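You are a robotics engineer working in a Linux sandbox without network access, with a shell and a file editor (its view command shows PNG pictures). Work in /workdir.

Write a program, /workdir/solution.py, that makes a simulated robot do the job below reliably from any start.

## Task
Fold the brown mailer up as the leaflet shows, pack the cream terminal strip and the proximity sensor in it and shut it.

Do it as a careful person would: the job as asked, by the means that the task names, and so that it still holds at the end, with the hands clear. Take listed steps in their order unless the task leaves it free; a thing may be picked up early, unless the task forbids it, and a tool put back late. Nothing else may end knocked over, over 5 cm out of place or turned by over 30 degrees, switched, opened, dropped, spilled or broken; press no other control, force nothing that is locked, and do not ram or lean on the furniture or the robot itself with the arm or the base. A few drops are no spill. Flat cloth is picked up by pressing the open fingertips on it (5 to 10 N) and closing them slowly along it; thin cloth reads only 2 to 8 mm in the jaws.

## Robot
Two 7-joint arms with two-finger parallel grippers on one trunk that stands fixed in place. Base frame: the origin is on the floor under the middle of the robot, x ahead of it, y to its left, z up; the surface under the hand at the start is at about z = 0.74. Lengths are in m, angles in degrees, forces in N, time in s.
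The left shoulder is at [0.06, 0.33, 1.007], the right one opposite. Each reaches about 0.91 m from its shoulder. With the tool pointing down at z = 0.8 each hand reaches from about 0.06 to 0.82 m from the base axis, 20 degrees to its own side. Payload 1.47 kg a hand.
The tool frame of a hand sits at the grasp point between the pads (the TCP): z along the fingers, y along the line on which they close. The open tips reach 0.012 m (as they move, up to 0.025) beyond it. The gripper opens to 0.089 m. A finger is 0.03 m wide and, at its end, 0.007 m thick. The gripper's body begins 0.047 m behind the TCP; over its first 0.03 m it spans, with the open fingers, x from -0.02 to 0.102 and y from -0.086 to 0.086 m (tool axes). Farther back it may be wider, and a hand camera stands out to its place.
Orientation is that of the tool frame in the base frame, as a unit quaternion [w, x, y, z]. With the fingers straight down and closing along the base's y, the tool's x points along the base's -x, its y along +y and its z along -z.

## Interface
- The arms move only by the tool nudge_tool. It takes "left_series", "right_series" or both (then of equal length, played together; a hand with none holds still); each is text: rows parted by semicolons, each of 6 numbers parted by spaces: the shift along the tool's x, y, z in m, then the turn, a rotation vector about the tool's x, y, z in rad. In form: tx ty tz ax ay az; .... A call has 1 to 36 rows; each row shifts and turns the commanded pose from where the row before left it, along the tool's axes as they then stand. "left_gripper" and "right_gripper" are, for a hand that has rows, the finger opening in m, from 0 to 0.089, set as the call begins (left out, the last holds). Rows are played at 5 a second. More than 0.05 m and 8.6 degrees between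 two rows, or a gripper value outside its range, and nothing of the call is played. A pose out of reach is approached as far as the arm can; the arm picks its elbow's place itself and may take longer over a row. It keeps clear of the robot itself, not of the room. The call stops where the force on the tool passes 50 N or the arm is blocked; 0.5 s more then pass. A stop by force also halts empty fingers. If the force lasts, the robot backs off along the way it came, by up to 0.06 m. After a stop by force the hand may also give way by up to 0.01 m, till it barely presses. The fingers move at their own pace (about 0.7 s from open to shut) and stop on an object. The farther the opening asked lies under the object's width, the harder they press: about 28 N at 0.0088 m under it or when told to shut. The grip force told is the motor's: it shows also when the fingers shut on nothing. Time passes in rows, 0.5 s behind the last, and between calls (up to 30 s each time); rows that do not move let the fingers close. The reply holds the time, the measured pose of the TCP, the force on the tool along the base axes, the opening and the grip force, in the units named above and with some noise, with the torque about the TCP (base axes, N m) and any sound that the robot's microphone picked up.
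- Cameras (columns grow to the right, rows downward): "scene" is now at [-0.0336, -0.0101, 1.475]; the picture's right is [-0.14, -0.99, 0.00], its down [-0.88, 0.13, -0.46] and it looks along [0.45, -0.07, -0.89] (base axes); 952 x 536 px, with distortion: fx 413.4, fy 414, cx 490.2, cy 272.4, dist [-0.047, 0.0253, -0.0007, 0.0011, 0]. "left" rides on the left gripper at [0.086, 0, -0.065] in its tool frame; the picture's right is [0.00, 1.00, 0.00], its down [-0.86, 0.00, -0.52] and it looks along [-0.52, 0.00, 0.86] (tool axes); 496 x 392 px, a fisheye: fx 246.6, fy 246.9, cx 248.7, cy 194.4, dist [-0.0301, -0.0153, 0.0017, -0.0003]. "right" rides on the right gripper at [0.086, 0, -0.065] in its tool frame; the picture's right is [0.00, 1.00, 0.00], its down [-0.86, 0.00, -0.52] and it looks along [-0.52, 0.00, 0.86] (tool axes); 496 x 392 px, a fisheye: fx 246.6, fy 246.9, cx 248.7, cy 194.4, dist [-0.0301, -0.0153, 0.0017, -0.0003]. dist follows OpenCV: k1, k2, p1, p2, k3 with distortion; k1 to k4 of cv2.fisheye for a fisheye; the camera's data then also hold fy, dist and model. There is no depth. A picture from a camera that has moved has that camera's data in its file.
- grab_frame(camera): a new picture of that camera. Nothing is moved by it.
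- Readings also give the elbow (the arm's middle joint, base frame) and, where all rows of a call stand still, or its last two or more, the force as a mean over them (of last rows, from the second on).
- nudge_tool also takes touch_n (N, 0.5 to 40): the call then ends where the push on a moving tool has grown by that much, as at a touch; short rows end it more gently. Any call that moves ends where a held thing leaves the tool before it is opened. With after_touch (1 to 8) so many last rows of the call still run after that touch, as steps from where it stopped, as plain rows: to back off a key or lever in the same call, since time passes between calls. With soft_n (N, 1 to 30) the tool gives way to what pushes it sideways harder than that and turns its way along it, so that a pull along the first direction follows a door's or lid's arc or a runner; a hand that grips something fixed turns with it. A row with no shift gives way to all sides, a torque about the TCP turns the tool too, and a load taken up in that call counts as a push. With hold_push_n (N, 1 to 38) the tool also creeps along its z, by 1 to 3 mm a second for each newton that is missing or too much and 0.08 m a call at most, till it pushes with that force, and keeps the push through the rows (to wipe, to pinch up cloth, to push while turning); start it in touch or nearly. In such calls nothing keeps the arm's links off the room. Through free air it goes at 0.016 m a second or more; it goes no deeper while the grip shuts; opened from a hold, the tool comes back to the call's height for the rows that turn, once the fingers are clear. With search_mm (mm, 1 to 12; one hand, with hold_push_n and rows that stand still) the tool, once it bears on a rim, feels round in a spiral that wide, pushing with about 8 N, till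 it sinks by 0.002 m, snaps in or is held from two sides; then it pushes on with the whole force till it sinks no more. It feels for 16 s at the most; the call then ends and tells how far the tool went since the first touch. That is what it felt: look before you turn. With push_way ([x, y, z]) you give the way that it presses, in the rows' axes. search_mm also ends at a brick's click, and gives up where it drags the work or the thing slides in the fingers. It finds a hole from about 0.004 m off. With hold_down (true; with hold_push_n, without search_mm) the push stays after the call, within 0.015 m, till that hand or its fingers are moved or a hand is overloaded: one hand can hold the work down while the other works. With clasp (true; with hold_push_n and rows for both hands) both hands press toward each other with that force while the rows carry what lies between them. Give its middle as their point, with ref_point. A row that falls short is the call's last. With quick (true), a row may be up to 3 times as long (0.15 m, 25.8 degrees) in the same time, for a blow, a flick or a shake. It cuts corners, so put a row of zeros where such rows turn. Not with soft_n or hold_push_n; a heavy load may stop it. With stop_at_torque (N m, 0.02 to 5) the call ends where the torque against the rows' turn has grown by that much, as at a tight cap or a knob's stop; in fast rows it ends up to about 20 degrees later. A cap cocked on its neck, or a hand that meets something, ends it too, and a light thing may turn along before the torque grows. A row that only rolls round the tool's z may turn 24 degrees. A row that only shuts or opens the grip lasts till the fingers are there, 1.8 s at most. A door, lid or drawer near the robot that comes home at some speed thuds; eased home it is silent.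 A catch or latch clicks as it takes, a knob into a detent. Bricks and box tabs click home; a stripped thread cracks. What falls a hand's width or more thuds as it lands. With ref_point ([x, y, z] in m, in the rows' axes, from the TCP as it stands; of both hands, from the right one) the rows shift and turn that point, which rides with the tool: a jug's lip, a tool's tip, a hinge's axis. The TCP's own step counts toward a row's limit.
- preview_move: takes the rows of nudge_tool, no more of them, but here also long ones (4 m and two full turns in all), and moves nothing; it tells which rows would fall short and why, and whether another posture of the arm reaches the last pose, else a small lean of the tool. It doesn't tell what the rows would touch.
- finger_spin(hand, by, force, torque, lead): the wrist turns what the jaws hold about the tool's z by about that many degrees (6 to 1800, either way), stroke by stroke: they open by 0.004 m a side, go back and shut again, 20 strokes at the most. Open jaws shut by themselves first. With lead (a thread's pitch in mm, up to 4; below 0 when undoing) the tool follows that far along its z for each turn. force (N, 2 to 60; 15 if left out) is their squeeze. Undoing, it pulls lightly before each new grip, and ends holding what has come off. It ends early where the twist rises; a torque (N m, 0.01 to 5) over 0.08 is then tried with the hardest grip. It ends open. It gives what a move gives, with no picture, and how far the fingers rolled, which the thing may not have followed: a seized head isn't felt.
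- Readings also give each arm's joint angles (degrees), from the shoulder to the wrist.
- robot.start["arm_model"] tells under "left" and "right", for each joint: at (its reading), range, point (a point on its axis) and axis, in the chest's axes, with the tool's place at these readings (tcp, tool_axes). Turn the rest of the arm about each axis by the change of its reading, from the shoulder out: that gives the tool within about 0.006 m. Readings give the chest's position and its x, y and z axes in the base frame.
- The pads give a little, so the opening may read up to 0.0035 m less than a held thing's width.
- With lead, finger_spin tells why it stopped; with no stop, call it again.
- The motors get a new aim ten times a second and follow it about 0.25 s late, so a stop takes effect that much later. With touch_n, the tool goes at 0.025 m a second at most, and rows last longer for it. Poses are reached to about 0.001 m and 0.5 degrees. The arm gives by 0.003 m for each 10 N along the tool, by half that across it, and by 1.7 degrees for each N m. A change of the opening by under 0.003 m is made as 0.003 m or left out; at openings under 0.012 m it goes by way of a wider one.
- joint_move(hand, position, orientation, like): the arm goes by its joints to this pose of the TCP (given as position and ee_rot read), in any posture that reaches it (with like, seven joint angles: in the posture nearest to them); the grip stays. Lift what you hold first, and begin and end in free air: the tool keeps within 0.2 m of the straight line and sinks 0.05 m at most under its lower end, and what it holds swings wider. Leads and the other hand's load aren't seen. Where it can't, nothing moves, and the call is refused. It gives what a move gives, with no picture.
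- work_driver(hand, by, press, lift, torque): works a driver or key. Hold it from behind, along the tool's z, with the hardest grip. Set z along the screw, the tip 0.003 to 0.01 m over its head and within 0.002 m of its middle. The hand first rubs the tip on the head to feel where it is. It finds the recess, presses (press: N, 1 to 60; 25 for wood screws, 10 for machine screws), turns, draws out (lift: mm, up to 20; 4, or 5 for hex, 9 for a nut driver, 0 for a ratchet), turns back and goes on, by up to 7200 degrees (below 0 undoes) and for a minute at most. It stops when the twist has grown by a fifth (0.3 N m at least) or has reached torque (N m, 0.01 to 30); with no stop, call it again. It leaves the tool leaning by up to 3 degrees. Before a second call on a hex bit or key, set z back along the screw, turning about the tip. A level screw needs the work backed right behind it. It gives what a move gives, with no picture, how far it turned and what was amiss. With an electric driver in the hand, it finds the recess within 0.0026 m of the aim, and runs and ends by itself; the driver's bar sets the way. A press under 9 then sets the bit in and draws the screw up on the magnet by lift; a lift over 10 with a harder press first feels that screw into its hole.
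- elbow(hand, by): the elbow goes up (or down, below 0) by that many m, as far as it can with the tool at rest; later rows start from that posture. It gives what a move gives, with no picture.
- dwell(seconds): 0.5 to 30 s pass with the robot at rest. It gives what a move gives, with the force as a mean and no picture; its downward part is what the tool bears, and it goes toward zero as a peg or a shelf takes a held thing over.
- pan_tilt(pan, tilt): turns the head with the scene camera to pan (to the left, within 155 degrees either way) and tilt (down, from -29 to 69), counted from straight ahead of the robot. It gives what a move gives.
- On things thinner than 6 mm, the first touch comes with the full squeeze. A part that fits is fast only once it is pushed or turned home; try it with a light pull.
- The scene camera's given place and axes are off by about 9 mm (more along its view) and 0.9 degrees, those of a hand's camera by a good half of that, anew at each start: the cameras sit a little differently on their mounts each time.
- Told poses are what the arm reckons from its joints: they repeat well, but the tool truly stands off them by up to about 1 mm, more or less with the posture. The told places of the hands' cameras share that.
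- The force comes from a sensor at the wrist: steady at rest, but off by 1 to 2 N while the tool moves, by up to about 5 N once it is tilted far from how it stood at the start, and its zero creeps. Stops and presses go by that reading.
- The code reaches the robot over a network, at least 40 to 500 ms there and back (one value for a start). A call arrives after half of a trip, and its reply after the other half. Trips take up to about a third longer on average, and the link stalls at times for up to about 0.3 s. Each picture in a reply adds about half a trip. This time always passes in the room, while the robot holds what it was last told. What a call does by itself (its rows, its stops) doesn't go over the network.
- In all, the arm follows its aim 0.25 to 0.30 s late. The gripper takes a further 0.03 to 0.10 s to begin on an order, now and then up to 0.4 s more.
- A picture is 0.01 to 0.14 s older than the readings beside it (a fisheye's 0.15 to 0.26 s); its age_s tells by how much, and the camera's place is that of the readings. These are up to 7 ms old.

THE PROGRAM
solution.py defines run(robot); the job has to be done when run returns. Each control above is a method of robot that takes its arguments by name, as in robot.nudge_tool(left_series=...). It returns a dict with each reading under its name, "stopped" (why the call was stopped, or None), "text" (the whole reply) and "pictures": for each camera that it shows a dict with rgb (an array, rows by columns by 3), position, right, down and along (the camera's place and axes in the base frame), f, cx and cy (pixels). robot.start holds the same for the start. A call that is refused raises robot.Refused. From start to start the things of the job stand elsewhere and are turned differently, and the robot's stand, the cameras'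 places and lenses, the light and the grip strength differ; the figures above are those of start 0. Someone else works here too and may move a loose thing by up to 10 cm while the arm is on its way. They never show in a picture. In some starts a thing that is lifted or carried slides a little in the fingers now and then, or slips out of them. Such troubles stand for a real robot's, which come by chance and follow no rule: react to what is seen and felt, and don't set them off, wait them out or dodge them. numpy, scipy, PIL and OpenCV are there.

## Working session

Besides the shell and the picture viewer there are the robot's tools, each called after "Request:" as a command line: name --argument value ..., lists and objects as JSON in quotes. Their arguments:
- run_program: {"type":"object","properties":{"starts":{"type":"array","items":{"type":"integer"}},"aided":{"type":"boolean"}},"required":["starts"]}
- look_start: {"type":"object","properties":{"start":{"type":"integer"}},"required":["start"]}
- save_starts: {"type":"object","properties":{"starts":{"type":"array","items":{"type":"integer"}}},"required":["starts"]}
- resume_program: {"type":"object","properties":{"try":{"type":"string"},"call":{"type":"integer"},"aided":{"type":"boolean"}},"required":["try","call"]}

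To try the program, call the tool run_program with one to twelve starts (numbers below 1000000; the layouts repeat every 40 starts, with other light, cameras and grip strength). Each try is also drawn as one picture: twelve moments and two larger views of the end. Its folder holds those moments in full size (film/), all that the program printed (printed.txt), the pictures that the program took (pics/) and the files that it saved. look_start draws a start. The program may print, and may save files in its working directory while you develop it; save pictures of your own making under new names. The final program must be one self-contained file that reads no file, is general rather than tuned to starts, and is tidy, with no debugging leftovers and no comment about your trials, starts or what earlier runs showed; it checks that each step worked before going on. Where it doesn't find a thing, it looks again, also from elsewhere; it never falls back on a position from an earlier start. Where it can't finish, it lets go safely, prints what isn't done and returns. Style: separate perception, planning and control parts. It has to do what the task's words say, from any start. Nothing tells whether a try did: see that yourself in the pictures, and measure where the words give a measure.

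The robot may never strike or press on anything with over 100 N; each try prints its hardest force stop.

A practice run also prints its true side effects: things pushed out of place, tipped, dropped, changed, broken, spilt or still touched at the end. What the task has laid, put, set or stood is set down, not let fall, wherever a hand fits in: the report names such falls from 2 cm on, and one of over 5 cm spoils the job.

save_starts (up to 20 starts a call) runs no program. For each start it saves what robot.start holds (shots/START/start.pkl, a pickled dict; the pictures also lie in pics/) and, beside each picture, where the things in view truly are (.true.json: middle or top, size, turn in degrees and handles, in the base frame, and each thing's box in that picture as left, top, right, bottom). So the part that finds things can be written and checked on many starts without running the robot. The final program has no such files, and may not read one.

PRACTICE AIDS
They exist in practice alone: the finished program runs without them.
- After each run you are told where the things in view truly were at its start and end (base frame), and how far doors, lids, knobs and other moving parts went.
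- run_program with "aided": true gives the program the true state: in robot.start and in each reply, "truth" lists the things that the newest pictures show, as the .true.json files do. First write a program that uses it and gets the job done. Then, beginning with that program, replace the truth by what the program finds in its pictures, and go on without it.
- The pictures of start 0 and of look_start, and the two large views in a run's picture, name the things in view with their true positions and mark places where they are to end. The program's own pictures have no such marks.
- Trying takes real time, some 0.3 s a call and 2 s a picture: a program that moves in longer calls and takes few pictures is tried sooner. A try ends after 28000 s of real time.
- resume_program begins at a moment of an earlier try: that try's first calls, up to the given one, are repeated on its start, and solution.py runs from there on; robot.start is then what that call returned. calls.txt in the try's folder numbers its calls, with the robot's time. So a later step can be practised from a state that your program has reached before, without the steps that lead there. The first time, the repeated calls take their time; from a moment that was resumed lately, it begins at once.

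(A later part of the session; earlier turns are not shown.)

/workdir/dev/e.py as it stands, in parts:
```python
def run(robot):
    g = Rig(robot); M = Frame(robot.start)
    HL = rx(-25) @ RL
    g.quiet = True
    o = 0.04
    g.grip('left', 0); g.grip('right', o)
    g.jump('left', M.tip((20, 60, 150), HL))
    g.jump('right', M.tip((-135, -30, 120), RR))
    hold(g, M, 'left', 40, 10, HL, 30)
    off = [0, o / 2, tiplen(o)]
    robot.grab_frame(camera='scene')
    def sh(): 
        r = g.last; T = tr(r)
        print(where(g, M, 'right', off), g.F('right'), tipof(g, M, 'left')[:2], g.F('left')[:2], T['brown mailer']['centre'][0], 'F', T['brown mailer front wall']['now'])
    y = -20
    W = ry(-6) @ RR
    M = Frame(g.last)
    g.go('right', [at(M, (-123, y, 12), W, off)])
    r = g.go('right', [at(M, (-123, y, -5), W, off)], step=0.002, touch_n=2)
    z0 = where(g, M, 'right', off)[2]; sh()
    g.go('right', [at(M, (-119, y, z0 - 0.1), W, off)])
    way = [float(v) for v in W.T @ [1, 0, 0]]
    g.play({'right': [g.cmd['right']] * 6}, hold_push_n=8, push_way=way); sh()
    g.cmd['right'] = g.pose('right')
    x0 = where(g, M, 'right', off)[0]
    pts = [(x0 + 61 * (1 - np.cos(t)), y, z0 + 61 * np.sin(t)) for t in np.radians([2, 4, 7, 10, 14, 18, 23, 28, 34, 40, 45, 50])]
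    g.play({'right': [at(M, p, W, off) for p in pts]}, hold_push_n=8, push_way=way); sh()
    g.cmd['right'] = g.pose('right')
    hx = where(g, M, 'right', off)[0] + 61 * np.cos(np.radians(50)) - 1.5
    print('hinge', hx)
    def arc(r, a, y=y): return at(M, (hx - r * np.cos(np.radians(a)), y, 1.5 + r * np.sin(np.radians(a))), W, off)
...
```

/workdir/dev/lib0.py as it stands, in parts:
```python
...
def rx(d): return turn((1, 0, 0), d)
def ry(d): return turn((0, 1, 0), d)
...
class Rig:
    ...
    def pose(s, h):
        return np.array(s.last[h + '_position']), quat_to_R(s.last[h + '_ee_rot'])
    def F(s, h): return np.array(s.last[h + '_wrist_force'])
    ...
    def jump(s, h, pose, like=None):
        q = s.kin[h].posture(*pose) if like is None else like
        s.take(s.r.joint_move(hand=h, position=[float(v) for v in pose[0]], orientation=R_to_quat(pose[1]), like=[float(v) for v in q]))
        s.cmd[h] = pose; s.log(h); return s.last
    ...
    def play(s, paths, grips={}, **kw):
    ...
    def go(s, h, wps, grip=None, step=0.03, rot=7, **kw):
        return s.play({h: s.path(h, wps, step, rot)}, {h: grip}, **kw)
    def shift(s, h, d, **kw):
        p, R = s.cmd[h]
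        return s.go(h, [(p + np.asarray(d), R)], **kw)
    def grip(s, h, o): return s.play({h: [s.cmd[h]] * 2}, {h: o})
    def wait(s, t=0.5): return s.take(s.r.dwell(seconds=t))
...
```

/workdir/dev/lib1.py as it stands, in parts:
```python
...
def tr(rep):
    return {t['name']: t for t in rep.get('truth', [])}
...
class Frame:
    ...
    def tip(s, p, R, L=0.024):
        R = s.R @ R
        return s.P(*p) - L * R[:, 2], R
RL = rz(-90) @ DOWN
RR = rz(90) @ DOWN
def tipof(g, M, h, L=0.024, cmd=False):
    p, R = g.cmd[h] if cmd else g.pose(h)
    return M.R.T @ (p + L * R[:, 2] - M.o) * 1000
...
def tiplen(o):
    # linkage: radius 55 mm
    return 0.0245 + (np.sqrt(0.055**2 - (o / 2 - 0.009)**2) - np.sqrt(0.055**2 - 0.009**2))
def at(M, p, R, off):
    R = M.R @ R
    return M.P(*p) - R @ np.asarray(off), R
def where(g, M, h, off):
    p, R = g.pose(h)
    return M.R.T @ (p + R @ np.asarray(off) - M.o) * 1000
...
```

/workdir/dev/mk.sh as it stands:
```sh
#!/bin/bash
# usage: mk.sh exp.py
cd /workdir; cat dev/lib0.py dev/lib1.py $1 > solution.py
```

Request:
run_program --starts '[6]' --aided true

```text
start 6: the program ran to its end; ended at 100 s after 29 calls; force stops 0; side effects: spares box is still touched; picture: runs/014_start6/film.png
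truly, at the start (base frame, m): brown mailer middle [0.385, -0.051, 0.741], turned -93.0 degrees; cream terminal strip middle [0.385, 0.306, 0.748], turned -76.0 degrees; brown mailer inside top [0.389, -0.051, 0.743], turned -93.0 degrees; proximity sensor middle [0.378, -0.373, 0.752], turned -107.0 degrees; brown mailer left wall top middle [0.392, 0.109, 0.741], turned to 0.0 degrees (shut 90.0, open 0.0); brown mailer left outer wall middle [0.391, 0.074, 0.741], turned to -0.0 degrees (shut 90.0, open 0.0); brown mailer left inner wall middle [0.394, 0.143, 0.741], turned to 0.0 degrees (shut 90.0, open 0.0); brown mailer left front ear middle [0.304, 0.068, 0.741], turned to -0.0 degrees (shut 90.0, open 0.0); brown mailer left back ear middle [0.477, 0.06, 0.741], turned to 0.0 degrees (shut 90.0, open 0.0); brown mailer right inner wall middle [0.376, -0.245, 0.741], turned to 0.0 degrees (shut 90.0, open 0.0); brown mailer right wall top middle [0.378, -0.211, 0.741], turned to 0.0 degrees (shut 90.0, open 0.0); brown mailer right outer wall middle [0.379, -0.176, 0.741], turned to -0.0 degrees (shut 90.0, open 0.0); brown mailer right back ear middle [0.466, -0.17, 0.741], turned to 0.0 degrees (shut 90.0, open 0.0); brown mailer right front ear middle [0.293, -0.162, 0.741], turned to -0.0 degrees (shut 90.0, open 0.0); brown mailer front wall middle [0.297, -0.047, 0.741], turned to 0.0 degrees (shut 90.0, open 0.0); brown mailer back wall middle [0.473, -0.055, 0.741], turned to -0.0 degrees (shut 90.0, open 0.0)
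truly, at the end (base frame, m): brown mailer middle [0.391, -0.054, 0.741], turned -92.0 degrees; cream terminal strip middle [0.385, 0.306, 0.748], turned -76.0 degrees; brown mailer inside top [0.395, -0.054, 0.743], turned -92.0 degrees; proximity sensor middle [0.378, -0.373, 0.752], turned -107.0 degrees; brown mailer back wall middle [0.479, -0.058, 0.741], turned to 0.0 degrees (shut 90.0, open 0.0); brown mailer right outer wall middle [0.385, -0.179, 0.742], turned to 0.0 degrees (shut 90.0, open 0.0); brown mailer left back ear middle [0.482, 0.057, 0.742], turned to 0.0 degrees (shut 90.0, open 0.0); brown mailer right front ear middle [0.299, -0.166, 0.742], turned to 0.0 degrees (shut 90.0, open 0.0); brown mailer left outer wall middle [0.396, 0.071, 0.742], turned to 0.0 degrees (shut 90.0, open 0.0); brown mailer front wall middle [0.303, -0.051, 0.742], turned to -0.0 degrees (shut 90.0, open 0.0); brown mailer right wall top middle [0.384, -0.214, 0.742], turned to 0.0 degrees (shut 90.0, open 0.0); brown mailer right back ear middle [0.472, -0.173, 0.742], turned to 0.0 degrees (shut 90.0, open 0.0); brown mailer lid middle [0.565, -0.062, 0.742], turned to 0.1 degrees (shut 90.0, open 0.0); brown mailer left wall top middle [0.397, 0.105, 0.742], turned to -0.0 degrees (shut 90.0, open 0.0); brown mailer right inner wall middle [0.382, -0.248, 0.742], turned to -0.0 degrees (shut 90.0, open 0.0); brown mailer left front ear middle [0.309, 0.064, 0.742], turned to 0.0 degrees (shut 90.0, open 0.0)
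truly, parts that move: brown mailer left wall top turns from 90 (shut) to 0 (open) degrees: 0 at the start, 0 to 0 on the way, -0 at the end; brown mailer left outer wall turns from 90 (shut) to 0 (open) degrees: -0 at the start, -0 to -0 on the way, 0 at the end; brown mailer left inner wall turns from 90 (shut) to 0 (open) degrees: 0 at the start, 0 to 0 on the way, -0 at the end; brown mailer left front ear turns from 90 (shut) to 0 (open) degrees: -0 at the start, -0 to -0 on the way, 0 at the end; brown mailer left back ear turns from 90 (shut) to 0 (open) degrees: 0 at the start, 0 to 0 on the way, 0 at the end; brown mailer right inner wall turns from 90 (shut) to 0 (open) degrees: 0 at the start, 0 to 0 on the way, -0 at the end; brown mailer right wall top turns from 90 (shut) to 0 (open) degrees: 0 at the start, 0 to 0 on the way, 0 at the end; brown mailer right outer wall turns from 90 (shut) to 0 (open) degrees: -0 at the start, -0 to -0 on the way, 0 at the end
[-123.8  -19.5    1.5] [-0.2  0.3  0. ] [40.6 10.2] [-8.8  7.4] 0.386 F 0.0
[-114.7  -20.5    1.1] [-7.7 -0.2  5. ] [42.3  9.6] [-6.   6.9] 0.388 F -0.0
[-73.1 -19.1  48.5] [-0.3  0.   0. ] [44.   9.3] [-3.9  5.1] 0.39 F -0.0
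hinge -35.3724855950113
[-101.4  -20.    24.7] [-0.2  0.   0.1] [44.1  9.2] [-3.8  5.1] 0.39 F -0.0
[-100.2  -60.4   15. ] [-0.2 -0.1  0.1] [44.1  9.2] [-3.7  5.2] 0.39 F -0.0
[-52.2 -59.9  48.2] [-0.3 -0.1  0.1] [44.1  9.2] [-3.6  4.8] 0.39 F -0.0
[-80.8 -60.1  33.1] [-0.1  0.   0.4] [44.   9.2] [-4.1  4.8] 0.39 F -0.0
[-35.9 -60.5  49.1] [-0.5 -0.5 -0.3] [44.1  9.1] [-3.6  4.7] 0.39 F -0.0
[-64.8 -60.5  44. ] [-0.3 -0.2  0.2] [44.2  9.1] [-3.6  4.8] 0.39 F -0.0
[-22.6 -60.2  48. ] [-0.6 -0.2  0.2] [44.2  9.1] [-3.6  4.6] 0.39 F -0.0
[-53.  -60.6  47.8] [-0.4 -0.4 -0.2] [44.2  9. ] [-3.6  4.9] 0.39 F -0.0
[-14.8 -61.   44.9] [-0.5  0.   0. ] [44.2  9. ] [-3.8  4.5] 0.39 F -0.0
[-43.1 -60.2  47.8] [-0.2 -0.2 -0.1] [44.2  9. ] [-3.6  4.7] 0.39 F -0.0
[ -7.2 -60.4  40.6] [-0.4 -0.3  0.2] [44.2  9. ] [-3.6  4.5] 0.39 F -0.0
[-35.4 -60.1  49. ] [-0.3 -0.5  0.2] [44.2  8.9] [-3.4  4.5] 0.39 F -0.0
[ -1.2 -60.5  35.3] [-0.4 -0.3  0.3] [44.3  8.9] [-3.3  4.5] 0.39 F -0.0
[-27.5 -60.4  47.9] [-0.6 -0.6  0. ] [44.3  8.9] [-3.3  4.6] 0.39 F -0.0
[-26.9 -60.   47.9] [-0.4 -0.3  0.2] [44.3  8.3] [-3.1  3.8] 0.391 F -0.0
```

```bash
cd /workdir; cat >> dev/lib1.py <<'EOF'
def hold(g, M, h, x, y, R, f=15, z=3, bias=(0, 0)):
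    g.go(h, [M.tip((x, y, z + 17), R)])
    g.go(h, [M.tip((x, y, z - 5), R)], step=0.003, touch_n=3)
    way = [float(v) for v in g.cmd[h][1].T @ [0, 0, -1]]
    g.play({h: [g.cmd[h]] * 5}, hold_push_n=f, push_way=way, hold_down=True)
    want = M.R @ np.r_[bias, 0]
    for i in range(3):
        d = (g.F(h) - want) * [1, 1, 0]
        if np.linalg.norm(d) < 2: break
        p, R = g.cmd[h]
        g.play({h: [(p + d / 4000, R)] * 4}, hold_push_n=f, push_way=way, hold_down=True)
        print('   hold', d, g.F(h), tipof(g, M, h))
    g.cmd[h] = g.pose(h)
EOF
sed -i "s/hold(g, M, 'left', 40, 10, HL, 30)/hold(g, M, 'left', 40, 10, HL, 32, bias=(5, 0))/; s/hold_push_n=8/hold_push_n=13/; s/z0 - 0.1/z0 - 0.3/" dev/e.py; dev/mk.sh dev/e.py
```

```text
(no output)
```

Request:
run_program --starts '[6]' --aided true

```text
start 6: the program ran to its end; ended at 104 s after 32 calls; force stops 0; side effects: spares box is still touched; picture: runs/015_start6/film.png
truly, at the start (base frame, m): brown mailer middle [0.385, -0.051, 0.741], turned -93.0 degrees; cream terminal strip middle [0.385, 0.306, 0.748], turned -76.0 degrees; brown mailer inside top [0.389, -0.051, 0.743], turned -93.0 degrees; proximity sensor middle [0.378, -0.373, 0.752], turned -107.0 degrees; brown mailer left wall top middle [0.392, 0.109, 0.741], turned to 0.0 degrees (shut 90.0, open 0.0); brown mailer left outer wall middle [0.391, 0.074, 0.741], turned to -0.0 degrees (shut 90.0, open 0.0); brown mailer left inner wall middle [0.394, 0.143, 0.741], turned to 0.0 degrees (shut 90.0, open 0.0); brown mailer left front ear middle [0.304, 0.068, 0.741], turned to -0.0 degrees (shut 90.0, open 0.0); brown mailer left back ear middle [0.477, 0.06, 0.741], turned to 0.0 degrees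 (shut 90.0, open 0.0); brown mailer right inner wall middle [0.376, -0.245, 0.741], turned to 0.0 degrees (shut 90.0, open 0.0); brown mailer right wall top middle [0.378, -0.211, 0.741], turned to 0.0 degrees (shut 90.0, open 0.0); brown mailer right outer wall middle [0.379, -0.176, 0.741], turned to -0.0 degrees (shut 90.0, open 0.0); brown mailer right back ear middle [0.466, -0.17, 0.741], turned to 0.0 degrees (shut 90.0, open 0.0); brown mailer right front ear middle [0.293, -0.162, 0.741], turned to -0.0 degrees (shut 90.0, open 0.0); brown mailer front wall middle [0.297, -0.047, 0.741], turned to 0.0 degrees (shut 90.0, open 0.0); brown mailer back wall middle [0.473, -0.055, 0.741], turned to -0.0 degrees (shut 90.0, open 0.0)
truly, at the end (base frame, m): brown mailer middle [0.39, -0.054, 0.741], turned -91.0 degrees; cream terminal strip middle [0.385, 0.306, 0.748], turned -76.0 degrees; brown mailer inside top [0.394, -0.054, 0.743], turned -91.0 degrees; proximity sensor middle [0.378, -0.373, 0.752], turned -107.0 degrees; brown mailer back wall middle [0.478, -0.056, 0.741], turned to 0.0 degrees (shut 90.0, open 0.0); brown mailer right outer wall middle [0.387, -0.178, 0.742], turned to 0.0 degrees (shut 90.0, open 0.0); brown mailer left back ear middle [0.48, 0.059, 0.742], turned to 0.1 degrees (shut 90.0, open 0.0); brown mailer left outer wall middle [0.393, 0.071, 0.742], turned to 0.0 degrees (shut 90.0, open 0.0); brown mailer right front ear middle [0.301, -0.166, 0.742], turned to 0.0 degrees (shut 90.0, open 0.0); brown mailer right wall top middle [0.386, -0.213, 0.742], turned to -0.0 degrees (shut 90.0, open 0.0); brown mailer front wall middle [0.302, -0.051, 0.742], turned to 0.1 degrees (shut 90.0, open 0.0); brown mailer right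 back ear middle [0.474, -0.171, 0.742], turned to 0.0 degrees (shut 90.0, open 0.0); brown mailer lid middle [0.564, -0.058, 0.742], turned to 0.0 degrees (shut 90.0, open 0.0); brown mailer left wall top middle [0.394, 0.106, 0.742], turned to -0.0 degrees (shut 90.0, open 0.0); brown mailer right inner wall middle [0.385, -0.248, 0.742], turned to -0.0 degrees (shut 90.0, open 0.0); brown mailer left front ear middle [0.306, 0.064, 0.742], turned to -0.0 degrees (shut 90.0, open 0.0)
truly, parts that move: brown mailer left wall top turns from 90 (shut) to 0 (open) degrees: 0 at the start, 0 to 0 on the way, -0 at the end; brown mailer left outer wall turns from 90 (shut) to 0 (open) degrees: -0 at the start, -0 to -0 on the way, 0 at the end; brown mailer left inner wall turns from 90 (shut) to 0 (open) degrees: 0 at the start, 0 to 0 on the way, -0 at the end; brown mailer left front ear turns from 90 (shut) to 0 (open) degrees: -0 at the start, -0 to -0 on the way, -0 at the end; brown mailer left back ear turns from 90 (shut) to 0 (open) degrees: 0 at the start, 0 to 0.1 on the way, 0.1 at the end; brown mailer right inner wall turns from 90 (shut) to 0 (open) degrees: 0 at the start, 0 to 0 on the way, -0 at the end; brown mailer right wall top turns from 90 (shut) to 0 (open) degrees: 0 at the start, 0 to 0 on the way, -0 at the end; brown mailer right outer wall turns from 90 (shut) to 0 (open) degrees: -0 at the start, -0 to -0 on the way, 0 at the end
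   hold [-13.9   8.3   0. ] [-4.2  3.9 31.4] [41.7  8.6  9.3]
   hold [-9.2  4.2  0. ] [-1.6  2.  31.3] [41.8  8.7  9.4]
   hold [-6.6  2.3  0. ] [ 0.9  0.  31.2] [41.7  8.7  9.5]
[-123.   -19.6    0.8] [-0.2  0.1  0.2] [39.6 10.6] [0.8 0.2] 0.387 F 0.0
[-116.6  -19.6    0.7] [-12.7   0.6   6.9] [39.7 10.6] [ 1.1 -0.1] 0.387 F -0.0
[-68.1 -20.5  48.1] [-0.3  0.2  0. ] [40.4 11.4] [0.5 1.8] 0.39 F 0.1
hinge -30.354140771914317
[-96.2 -20.1  25. ] [-0.2  0.1  0. ] [40.4 11.4] [0.5 1.7] 0.39 F 0.1
[-94.7 -60.3  15.3] [-0.5 -0.3  0. ] [40.4 11.4] [0.2 2.7] 0.39 F 0.1
[-47.5 -60.5  48.4] [-0.5 -0.3  0.2] [40.4 11.3] [0.4 1.7] 0.39 F 0.1
[-75.5 -59.9  32.9] [-0.3 -0.4  0. ] [40.4 11.3] [0.4 1.9] 0.39 F 0.1
[-30.2 -60.6  49.5] [-0.2 -0.1  0.1] [40.4 11.3] [0.4 1.8] 0.39 F 0.1
[-60.  -60.8  43.5] [-0.4 -0.1  0.4] [40.4 11.3] [0.5 1.7] 0.39 F 0.1
[-17.3 -60.   47.3] [-0.3 -0.1  0.1] [40.4 11.3] [0.8 1.6] 0.39 F 0.1
[-47.6 -60.8  47.9] [-0.2 -0.2 -0.1] [40.4 11.3] [0.2 1.9] 0.39 F 0.1
[ -9.4 -60.9  44.9] [-0.5 -0.3  0.3] [40.4 11.3] [0.2 1.6] 0.39 F 0.1
[-38.2 -60.5  48.3] [-0.5 -0.2  0.1] [40.4 11.3] [0.6 1.6] 0.39 F 0.1
[ -2.6 -60.3  40.7] [-0.1  0.1  0.2] [40.4 11.3] [0.4 1.6] 0.39 F 0.1
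[-30.4 -60.1  48.3] [-0.3 -0.1  0. ] [40.4 11.3] [0.6 1.9] 0.39 F 0.1
[  3.6 -59.9  34.6] [-0.4 -0.1  0.2] [40.4 11.3] [0.4 1.8] 0.39 F 0.1
[-21.7 -60.   48.4] [-0.3 -0.2 -0.2] [40.4 11.3] [0.6 1.8] 0.39 F 0.1
[-21.6 -60.2  48.2] [-0.5 -0.2  0. ] [40.3 11.2] [0.5 1.5] 0.39 F 0.1
```

```bash
cd /workdir; cat > dev/e.py <<'EOF'

def run(robot):
    g = Rig(robot); M = Frame(robot.start)
    HL = rx(-25) @ RL
    g.quiet = True
    o = 0.04
    g.grip('left', 0); g.grip('right', o)
    g.jump('left', M.tip((20, 60, 150), HL))
    g.jump('right', M.tip((-135, -30, 120), RR))
    hold(g, M, 'left', 40, 10, HL, 32, bias=(5, 0))
    off = [0, o / 2, tiplen(o)]
    robot.grab_frame(camera='scene')
    def sh(tag=''): 
        r = g.last; T = tr(r); a = T['brown mailer front wall']['now']; p = where(g, M, 'right', off)
        print(tag, p[[0, 2]], g.F('right')[[0, 2]], T['brown mailer']['centre'][0], 'F', a, 'rel %.1f' % (p[2] - 1.5 - 61 * np.sin(np.radians(a))))
    y = -15
    for N, zs, phi in [(10, [1, 2, 3, 4, 5, 6, 7, 8], 6), (10, [2, 4, 6, 8], 6), (10, [4, 8], 6), (13, [2, 4, 6, 8], 6), (13, [2, 4, 7, 10], 6), (6, [1, 2, 3, 4, 5, 6, 7, 8], 6), (10, [2, 4, 6, 8], 12)]:
        W = ry(-phi) @ RR
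        M = Frame(g.last)
        g.go('right', [at(M, (-123, y, 12), W, off)])
        r = g.go('right', [at(M, (-123, y, -5), W, off)], step=0.002, touch_n=2)
        z0 = where(g, M, 'right', off)[2]
        g.go('right', [at(M, (-119, y, z0 - 0.3), W, off)])
        way = [float(v) for v in W.T @ [1, 0, 0]]
        g.play({'right': [g.cmd['right']] * 6}, hold_push_n=N, push_way=way); sh('N=%d %d phi %d' % (N, len(zs), phi))
        g.cmd['right'] = g.pose('right')
        p = where(g, M, 'right', off)
        g.play({'right': [at(M, p + [z * z / 122, 0, z], W, off) for z in zs]}, hold_push_n=N, push_way=way); sh('    ')
        g.cmd['right'] = g.pose('right')
        g.wait(3); sh('    ')
        g.shift('right', [-0.02, 0, 0])
EOF
dev/mk.sh dev/e.py
```

```text
(no output)
```

Request:
run_program --starts '[6]' --aided true

```text
start 6: the program ran to its end; ended at 114 s after 60 calls; force stops 1, the hardest at 50 N; side effects: spares box front is still touched; picture: runs/016_start6/film.png
truly, at the start (base frame, m): brown mailer middle [0.385, -0.051, 0.741], turned -93.0 degrees; cream terminal strip middle [0.385, 0.306, 0.748], turned -76.0 degrees; brown mailer inside top [0.389, -0.051, 0.743], turned -93.0 degrees; proximity sensor middle [0.378, -0.373, 0.752], turned -107.0 degrees; brown mailer left wall top middle [0.392, 0.109, 0.741], turned to 0.0 degrees (shut 90.0, open 0.0); brown mailer left outer wall middle [0.391, 0.074, 0.741], turned to -0.0 degrees (shut 90.0, open 0.0); brown mailer left inner wall middle [0.394, 0.143, 0.741], turned to 0.0 degrees (shut 90.0, open 0.0); brown mailer left front ear middle [0.304, 0.068, 0.741], turned to -0.0 degrees (shut 90.0, open 0.0); brown mailer left back ear middle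 [0.477, 0.06, 0.741], turned to 0.0 degrees (shut 90.0, open 0.0); brown mailer right inner wall middle [0.376, -0.245, 0.741], turned to 0.0 degrees (shut 90.0, open 0.0); brown mailer right wall top middle [0.378, -0.211, 0.741], turned to 0.0 degrees (shut 90.0, open 0.0); brown mailer right outer wall middle [0.379, -0.176, 0.741], turned to -0.0 degrees (shut 90.0, open 0.0); brown mailer right back ear middle [0.466, -0.17, 0.741], turned to 0.0 degrees (shut 90.0, open 0.0); brown mailer right front ear middle [0.293, -0.162, 0.741], turned to -0.0 degrees (shut 90.0, open 0.0); brown mailer front wall middle [0.297, -0.047, 0.741], turned to 0.0 degrees (shut 90.0, open 0.0); brown mailer back wall middle [0.473, -0.055, 0.741], turned to -0.0 degrees (shut 90.0, open 0.0)
truly, at the end (base frame, m): brown mailer middle [0.484, -0.049, 0.742], turned -88.0 degrees; cream terminal strip middle [0.385, 0.306, 0.748], turned -76.0 degrees; brown mailer inside top [0.488, -0.049, 0.743], turned -88.0 degrees; proximity sensor middle [0.378, -0.373, 0.752], turned -107.0 degrees; brown mailer front wall middle [0.396, -0.052, 0.742], turned to 0.9 degrees (shut 90.0, open 0.0); brown mailer left front ear middle [0.394, 0.063, 0.742], turned to -0.0 degrees (shut 90.0, open 0.0); brown mailer right front ear middle [0.401, -0.166, 0.742], turned to -0.0 degrees (shut 90.0, open 0.0); brown mailer left outer wall middle [0.48, 0.076, 0.742], turned to 0.0 degrees (shut 90.0, open 0.0); brown mailer back wall middle [0.572, -0.047, 0.742], turned to -0.0 degrees (shut 90.0, open 0.0); brown mailer right outer wall middle [0.488, -0.174, 0.742], turned to 0.0 degrees (shut 90.0, open 0.0); brown mailer left wall top middle [0.479, 0.111, 0.742], turned to 0.0 degrees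 (shut 90.0, open 0.0); brown mailer left back ear middle [0.567, 0.068, 0.742], turned to 0.0 degrees (shut 90.0, open 0.0); brown mailer right wall top middle [0.489, -0.209, 0.742], turned to 0.0 degrees (shut 90.0, open 0.0); brown mailer left inner wall middle [0.478, 0.145, 0.742], turned to -0.0 degrees (shut 90.0, open 0.0); brown mailer right back ear middle [0.574, -0.161, 0.742], turned to 0.0 degrees (shut 90.0, open 0.0); brown mailer right inner wall middle [0.49, -0.243, 0.742], turned to 0.0 degrees (shut 90.0, open 0.0)
truly, parts that move: brown mailer left wall top turns from 90 (shut) to 0 (open) degrees: 0 at the start, 0 to 0 on the way, 0 at the end; brown mailer left outer wall turns from 90 (shut) to 0 (open) degrees: -0 at the start, -0 to -0 on the way, 0 at the end; brown mailer left inner wall turns from 90 (shut) to 0 (open) degrees: 0 at the start, 0 to 0 on the way, -0 at the end; brown mailer left front ear turns from 90 (shut) to 0 (open) degrees: -0 at the start, -0 to -0 on the way, -0 at the end; brown mailer left back ear turns from 90 (shut) to 0 (open) degrees: 0 at the start, 0 to 0 on the way, 0 at the end; brown mailer right inner wall turns from 90 (shut) to 0 (open) degrees: 0 at the start, 0 to 0 on the way, 0 at the end; brown mailer right wall top turns from 90 (shut) to 0 (open) degrees: 0 at the start, 0 to 0 on the way, 0 at the end; brown mailer right outer wall turns from 90 (shut) to 0 (open) degrees: -0 at the start, -0 to -0 on the way, 0 at the end
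   hold [-15.2   8.7   0. ] [-4.   4.  31.4] [41.7  8.4  9.3]
   hold [-9.   4.3  0. ] [-2.4  2.7 33.5] [41.7  8.5  9.3]
   hold [-7.4  3.   0. ] [ 0.3  0.7 33.5] [41.7  8.7  9.3]
N=10 8 phi 6 [-116.     0.7] [-10.5   4.3] 0.387 F -0.0 rel -0.8
     [-115.     6.9] [-8.9 -0.7] 0.387 F 5.7 rel -0.6
     [-115.     6.9] [-8.9 -0.7] 0.387 F 5.7 rel -0.6
N=10 4 phi 6 [-116.8    0.8] [-10.2   7.2] 0.387 F 0.4 rel -1.1
   ! stopped in row 4 (left hand): the force on the tool passed its limit at 50 N (the readings are from after the stop); the commanded pose is now the measured one
     [-115.8    6.2] [-0.1  0.1] 0.388 F 1.1 rel 3.5
     [-115.9    6.3] [-0.5  0. ] 0.388 F 1.1 rel 3.6
N=10 2 phi 6 [-105.6    1.2] [-2.1  0.9] 0.4 F 0.8 rel -1.2
     [-101.5    8.1] [-3.4 -0.7] 0.404 F 2.5 rel 4.0
     [-101.3    8.3] [-3.  -0.8] 0.404 F 2.5 rel 4.2
N=13 4 phi 6 [-101.7    1.1] [-2.3  1. ] 0.42 F 0.7 rel -1.2
     [-90.9   8.5] [-2.8 -1. ] 0.43 F 4.2 rel 2.5
     [-90.8   8.5] [-3.2 -0.9] 0.43 F 4.2 rel 2.5
N=13 4 phi 6 [-101.4    1.2] [-2.3  0.5] 0.447 F 0.4 rel -0.7
     [-89.   11.3] [-0.2 -0.4] 0.454 F 1.0 rel 8.7
     [-89.2  10.8] [-0.3 -0.3] 0.454 F 1.0 rel 8.2
N=6 8 phi 6 [-111.4    1. ] [-2.1  0.4] 0.46 F 0.7 rel -1.2
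     [-102.3    8.8] [-0.2  0.1] 0.466 F 0.9 rel 6.3
     [-102.6    8.5] [-0.2  0. ] 0.466 F 0.9 rel 6.0
N=10 4 phi 12 [-105.     1.6] [-2.2  0.8] 0.479 F 0.5 rel -0.4
     [-96.6   8.8] [-0.9 -0.4] 0.484 F 0.9 rel 6.4
     [-96.8   8.8] [-0.7  0.3] 0.484 F 0.9 rel 6.4
```

```bash
cd /workdir; sed -i "/print('   hold'/d" dev/lib1.py; cat > dev/e.py <<'EOF'

def run(robot):
    g = Rig(robot); M = Frame(robot.start)
    HL = rx(-25) @ RL
    g.quiet = True
    o = 0.04
    g.grip('left', 0); g.grip('right', o)
    g.jump('left', M.tip((20, 60, 150), HL))
    g.jump('right', M.tip((-135, -30, 120), RR))
    hold(g, M, 'left', 25, 10, HL, 22, bias=(4, 0))
    off = [0, o / 2, tiplen(o)]
    robot.grab_frame(camera='scene')
    def sh(tag=''): 
        r = g.last; T = tr(r); a = T['brown mailer front wall']['now']; p = where(g, M, 'right', off)
        print(tag, p[[0, 2]], g.F('right')[[0, 2]], g.F('left'), T['brown mailer']['centre'][0], 'F', a, 'rel %.1f' % (p[2] - 1.5 - 61 * np.sin(np.radians(a))))
    y = -20
    W = ry(-6) @ RR
    g.go('right', [at(M, (-123, y, 12), W, off)])
    r = g.go('right', [at(M, (-123, y, -5), W, off)], step=0.002, touch_n=2)
    z0 = where(g, M, 'right', off)[2]; print(z0)
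    for dz in (3.5, 3, 2.5, 2, 1.5):
        M = Frame(g.last)
        g.go('right', [at(M, (-121, y, z0 + dz), W, off)])
        g.go('right', [at(M, (-116, y, z0 + dz), W, off)], step=0.001); sh(dz)
        g.go('right', [at(M, (-113, y, z0 + dz), W, off)], step=0.001); sh('   ')
        g.shift('right', [-0.01, 0, 0])
    for pre, n in ((3.5, 16), (3.5, 8), (3.5, 4), (5.5, 8), (5.5, 4), (5.5, 2)):
        M = Frame(g.last)
        g.go('right', [at(M, (-121, y, z0 + .3), W, off)])
        g.go('right', [at(M, (-117.3 + pre, y, z0 + .3), W, off)], step=0.001); sh((pre, n))
        g.play({'right': [at(M, (-117.3 + pre + z * z / 122 + z * .15, y, z0 + .3 + z), W, off) for z in np.linspace(0, 10, n + 1)[1:]]}); sh('   ')
        g.shift('right', [-0.012, 0, 0])
EOF
dev/mk.sh dev/e.py
```

```text
(no output)
```

Request:
run_program --starts '[6]' --aided true

```text
start 6: the program ran to its end; ended at 94 s after 57 calls; force stops 0; side effects: spares box is still touched; picture: runs/017_start6/film.png
truly, at the start (base frame, m): brown mailer middle [0.385, -0.051, 0.741], turned -93.0 degrees; cream terminal strip middle [0.385, 0.306, 0.748], turned -76.0 degrees; brown mailer inside top [0.389, -0.051, 0.743], turned -93.0 degrees; proximity sensor middle [0.378, -0.373, 0.752], turned -107.0 degrees; brown mailer left wall top middle [0.392, 0.109, 0.741], turned to 0.0 degrees (shut 90.0, open 0.0); brown mailer left outer wall middle [0.391, 0.074, 0.741], turned to -0.0 degrees (shut 90.0, open 0.0); brown mailer left inner wall middle [0.394, 0.143, 0.741], turned to 0.0 degrees (shut 90.0, open 0.0); brown mailer left front ear middle [0.304, 0.068, 0.741], turned to -0.0 degrees (shut 90.0, open 0.0); brown mailer left back ear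 middle [0.477, 0.06, 0.741], turned to 0.0 degrees (shut 90.0, open 0.0); brown mailer right inner wall middle [0.376, -0.245, 0.741], turned to 0.0 degrees (shut 90.0, open 0.0); brown mailer right wall top middle [0.378, -0.211, 0.741], turned to 0.0 degrees (shut 90.0, open 0.0); brown mailer right outer wall middle [0.379, -0.176, 0.741], turned to -0.0 degrees (shut 90.0, open 0.0); brown mailer right back ear middle [0.466, -0.17, 0.741], turned to 0.0 degrees (shut 90.0, open 0.0); brown mailer right front ear middle [0.293, -0.162, 0.741], turned to -0.0 degrees (shut 90.0, open 0.0); brown mailer front wall middle [0.297, -0.047, 0.741], turned to 0.0 degrees (shut 90.0, open 0.0); brown mailer back wall middle [0.473, -0.055, 0.741], turned to -0.0 degrees (shut 90.0, open 0.0)
truly, at the end (base frame, m): brown mailer middle [0.395, -0.053, 0.741], turned -89.0 degrees; cream terminal strip middle [0.385, 0.306, 0.748], turned -76.0 degrees; brown mailer inside top [0.399, -0.053, 0.743], turned -89.0 degrees; proximity sensor middle [0.378, -0.373, 0.752], turned -107.0 degrees; brown mailer front wall middle [0.307, -0.054, 0.742], turned to 0.3 degrees (shut 90.0, open 0.0); brown mailer back wall middle [0.483, -0.052, 0.741], turned to -0.0 degrees (shut 90.0, open 0.0); brown mailer right front ear middle [0.31, -0.169, 0.742], turned to 0.0 degrees (shut 90.0, open 0.0); brown mailer left outer wall middle [0.393, 0.072, 0.742], turned to 0.0 degrees (shut 90.0, open 0.0); brown mailer left back ear middle [0.48, 0.063, 0.742], turned to 0.1 degrees (shut 90.0, open 0.0); brown mailer left front ear middle [0.307, 0.061, 0.742], turned to 0.0 degrees (shut 90.0, open 0.0); brown mailer left wall top middle [0.393, 0.107, 0.742], turned to -0.0 degrees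 (shut 90.0, open 0.0); brown mailer right outer wall middle [0.397, -0.178, 0.742], turned to 0.0 degrees (shut 90.0, open 0.0); brown mailer right back ear middle [0.483, -0.167, 0.742], turned to 0.0 degrees (shut 90.0, open 0.0); brown mailer lid middle [0.57, -0.05, 0.742], turned to 0.0 degrees (shut 90.0, open 0.0); brown mailer left inner wall middle [0.393, 0.141, 0.742], turned to -0.0 degrees (shut 90.0, open 0.0); brown mailer right wall top middle [0.397, -0.213, 0.742], turned to -0.0 degrees (shut 90.0, open 0.0)
truly, parts that move: brown mailer left wall top turns from 90 (shut) to 0 (open) degrees: 0 at the start, 0 to 0 on the way, -0 at the end; brown mailer left outer wall turns from 90 (shut) to 0 (open) degrees: -0 at the start, -0 to -0 on the way, 0 at the end; brown mailer left inner wall turns from 90 (shut) to 0 (open) degrees: 0 at the start, 0 to 0 on the way, -0 at the end; brown mailer left front ear turns from 90 (shut) to 0 (open) degrees: -0 at the start, -0 to -0 on the way, 0 at the end; brown mailer left back ear turns from 90 (shut) to 0 (open) degrees: 0 at the start, 0 to 0.1 on the way, 0.1 at the end; brown mailer right inner wall turns from 90 (shut) to 0 (open) degrees: 0 at the start, 0 to 0 on the way, 0 at the end; brown mailer right wall top turns from 90 (shut) to 0 (open) degrees: 0 at the start, 0 to 0 on the way, -0 at the end; brown mailer right outer wall turns from 90 (shut) to 0 (open) degrees: -0 at the start, -0 to -0 on the way, 0 at the end
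1.0876684145588733
3.5 [-115.5    4.9] [-0.7  0.2] [-0.2  1.2 23.4] 0.386 F 0.0 rel 3.4
    [-113.1    4.1] [-0.1  0.2] [ 0.   1.2 23.5] 0.386 F -0.0 rel 2.6
3 [-115.6    3.9] [-0.2  0. ] [ 0.   0.8 22.6] 0.386 F -0.0 rel 2.4
    [-113.1    4. ] [-0.4 -0.1] [-0.1  1.  23.1] 0.386 F -0.0 rel 2.5
2.5 [-115.4    3.8] [-0.2  0.1] [-0.3  0.9 23. ] 0.386 F -0.0 rel 2.3
    [-112.9    4.1] [-0.7  0.8] [-0.3  1.4 23.4] 0.386 F -0.0 rel 2.6
2 [-115.9    3.6] [-1.2  2.3] [-0.4  0.9 22.9] 0.386 F -0.0 rel 2.1
    [-114.1    3.8] [-2.1  2.9] [-0.2  0.9 22.8] 0.386 F -0.0 rel 2.3
1.5 [-116.3    3.3] [-2.2  2.9] [-0.2  0.7 22.7] 0.386 F -0.0 rel 1.8
    [-113.7    3.7] [-2.8  4.1] [-0.1  0.7 22.8] 0.386 F -0.0 rel 2.2
(3.5, 16) [-116.9    1. ] [-8.3  3.6] [ 0.1  0.8 22.4] 0.386 F -0.0 rel -0.5
    [-114.9    8.7] [-7.4 -0.5] [ 1.5  0.5 21.6] 0.387 F 6.8 rel -0.0
(3.5, 8) [-116.5    1.4] [-8.1  4.7] [ 1.7  0.4 21.7] 0.387 F -0.0 rel -0.1
    [-114.7    8.9] [-7.4 -1.1] [ 1.9  0.5 21.5] 0.388 F 6.9 rel 0.0
(3.5, 4) [-116.7    0.9] [-8.6  5.1] [ 2.   0.5 21.5] 0.388 F 0.0 rel -0.6
    [-114.8    8.8] [-8.  -1.1] [ 2.1  0.5 21.8] 0.389 F 7.2 rel -0.3
(5.5, 8) [-116.5    0.9] [-11.4   7.4] [ 2.2  0.4 21.2] 0.389 F -0.0 rel -0.6
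    [-113.1    7.9] [-8.4 -0.9] [ 2.1  1.6 21.5] 0.392 F 6.4 rel -0.4
(5.5, 4) [-116.4    1.1] [-10.8   5.4] [ 2.2  1.3 21.6] 0.392 F -0.0 rel -0.4
    [-109.3   11.2] [-0.2  0. ] [ 2.6  1.2 21.8] 0.393 F -0.0 rel 9.7
(5.5, 2) [-116.6    0.8] [-12.    7.2] [ 2.5  1.3 21.6] 0.393 F -0.0 rel -0.7
    [-114.2    8.2] [-8.9 -1.3] [ 2.4  1.8 21.7] 0.395 F 6.4 rel -0.1
```

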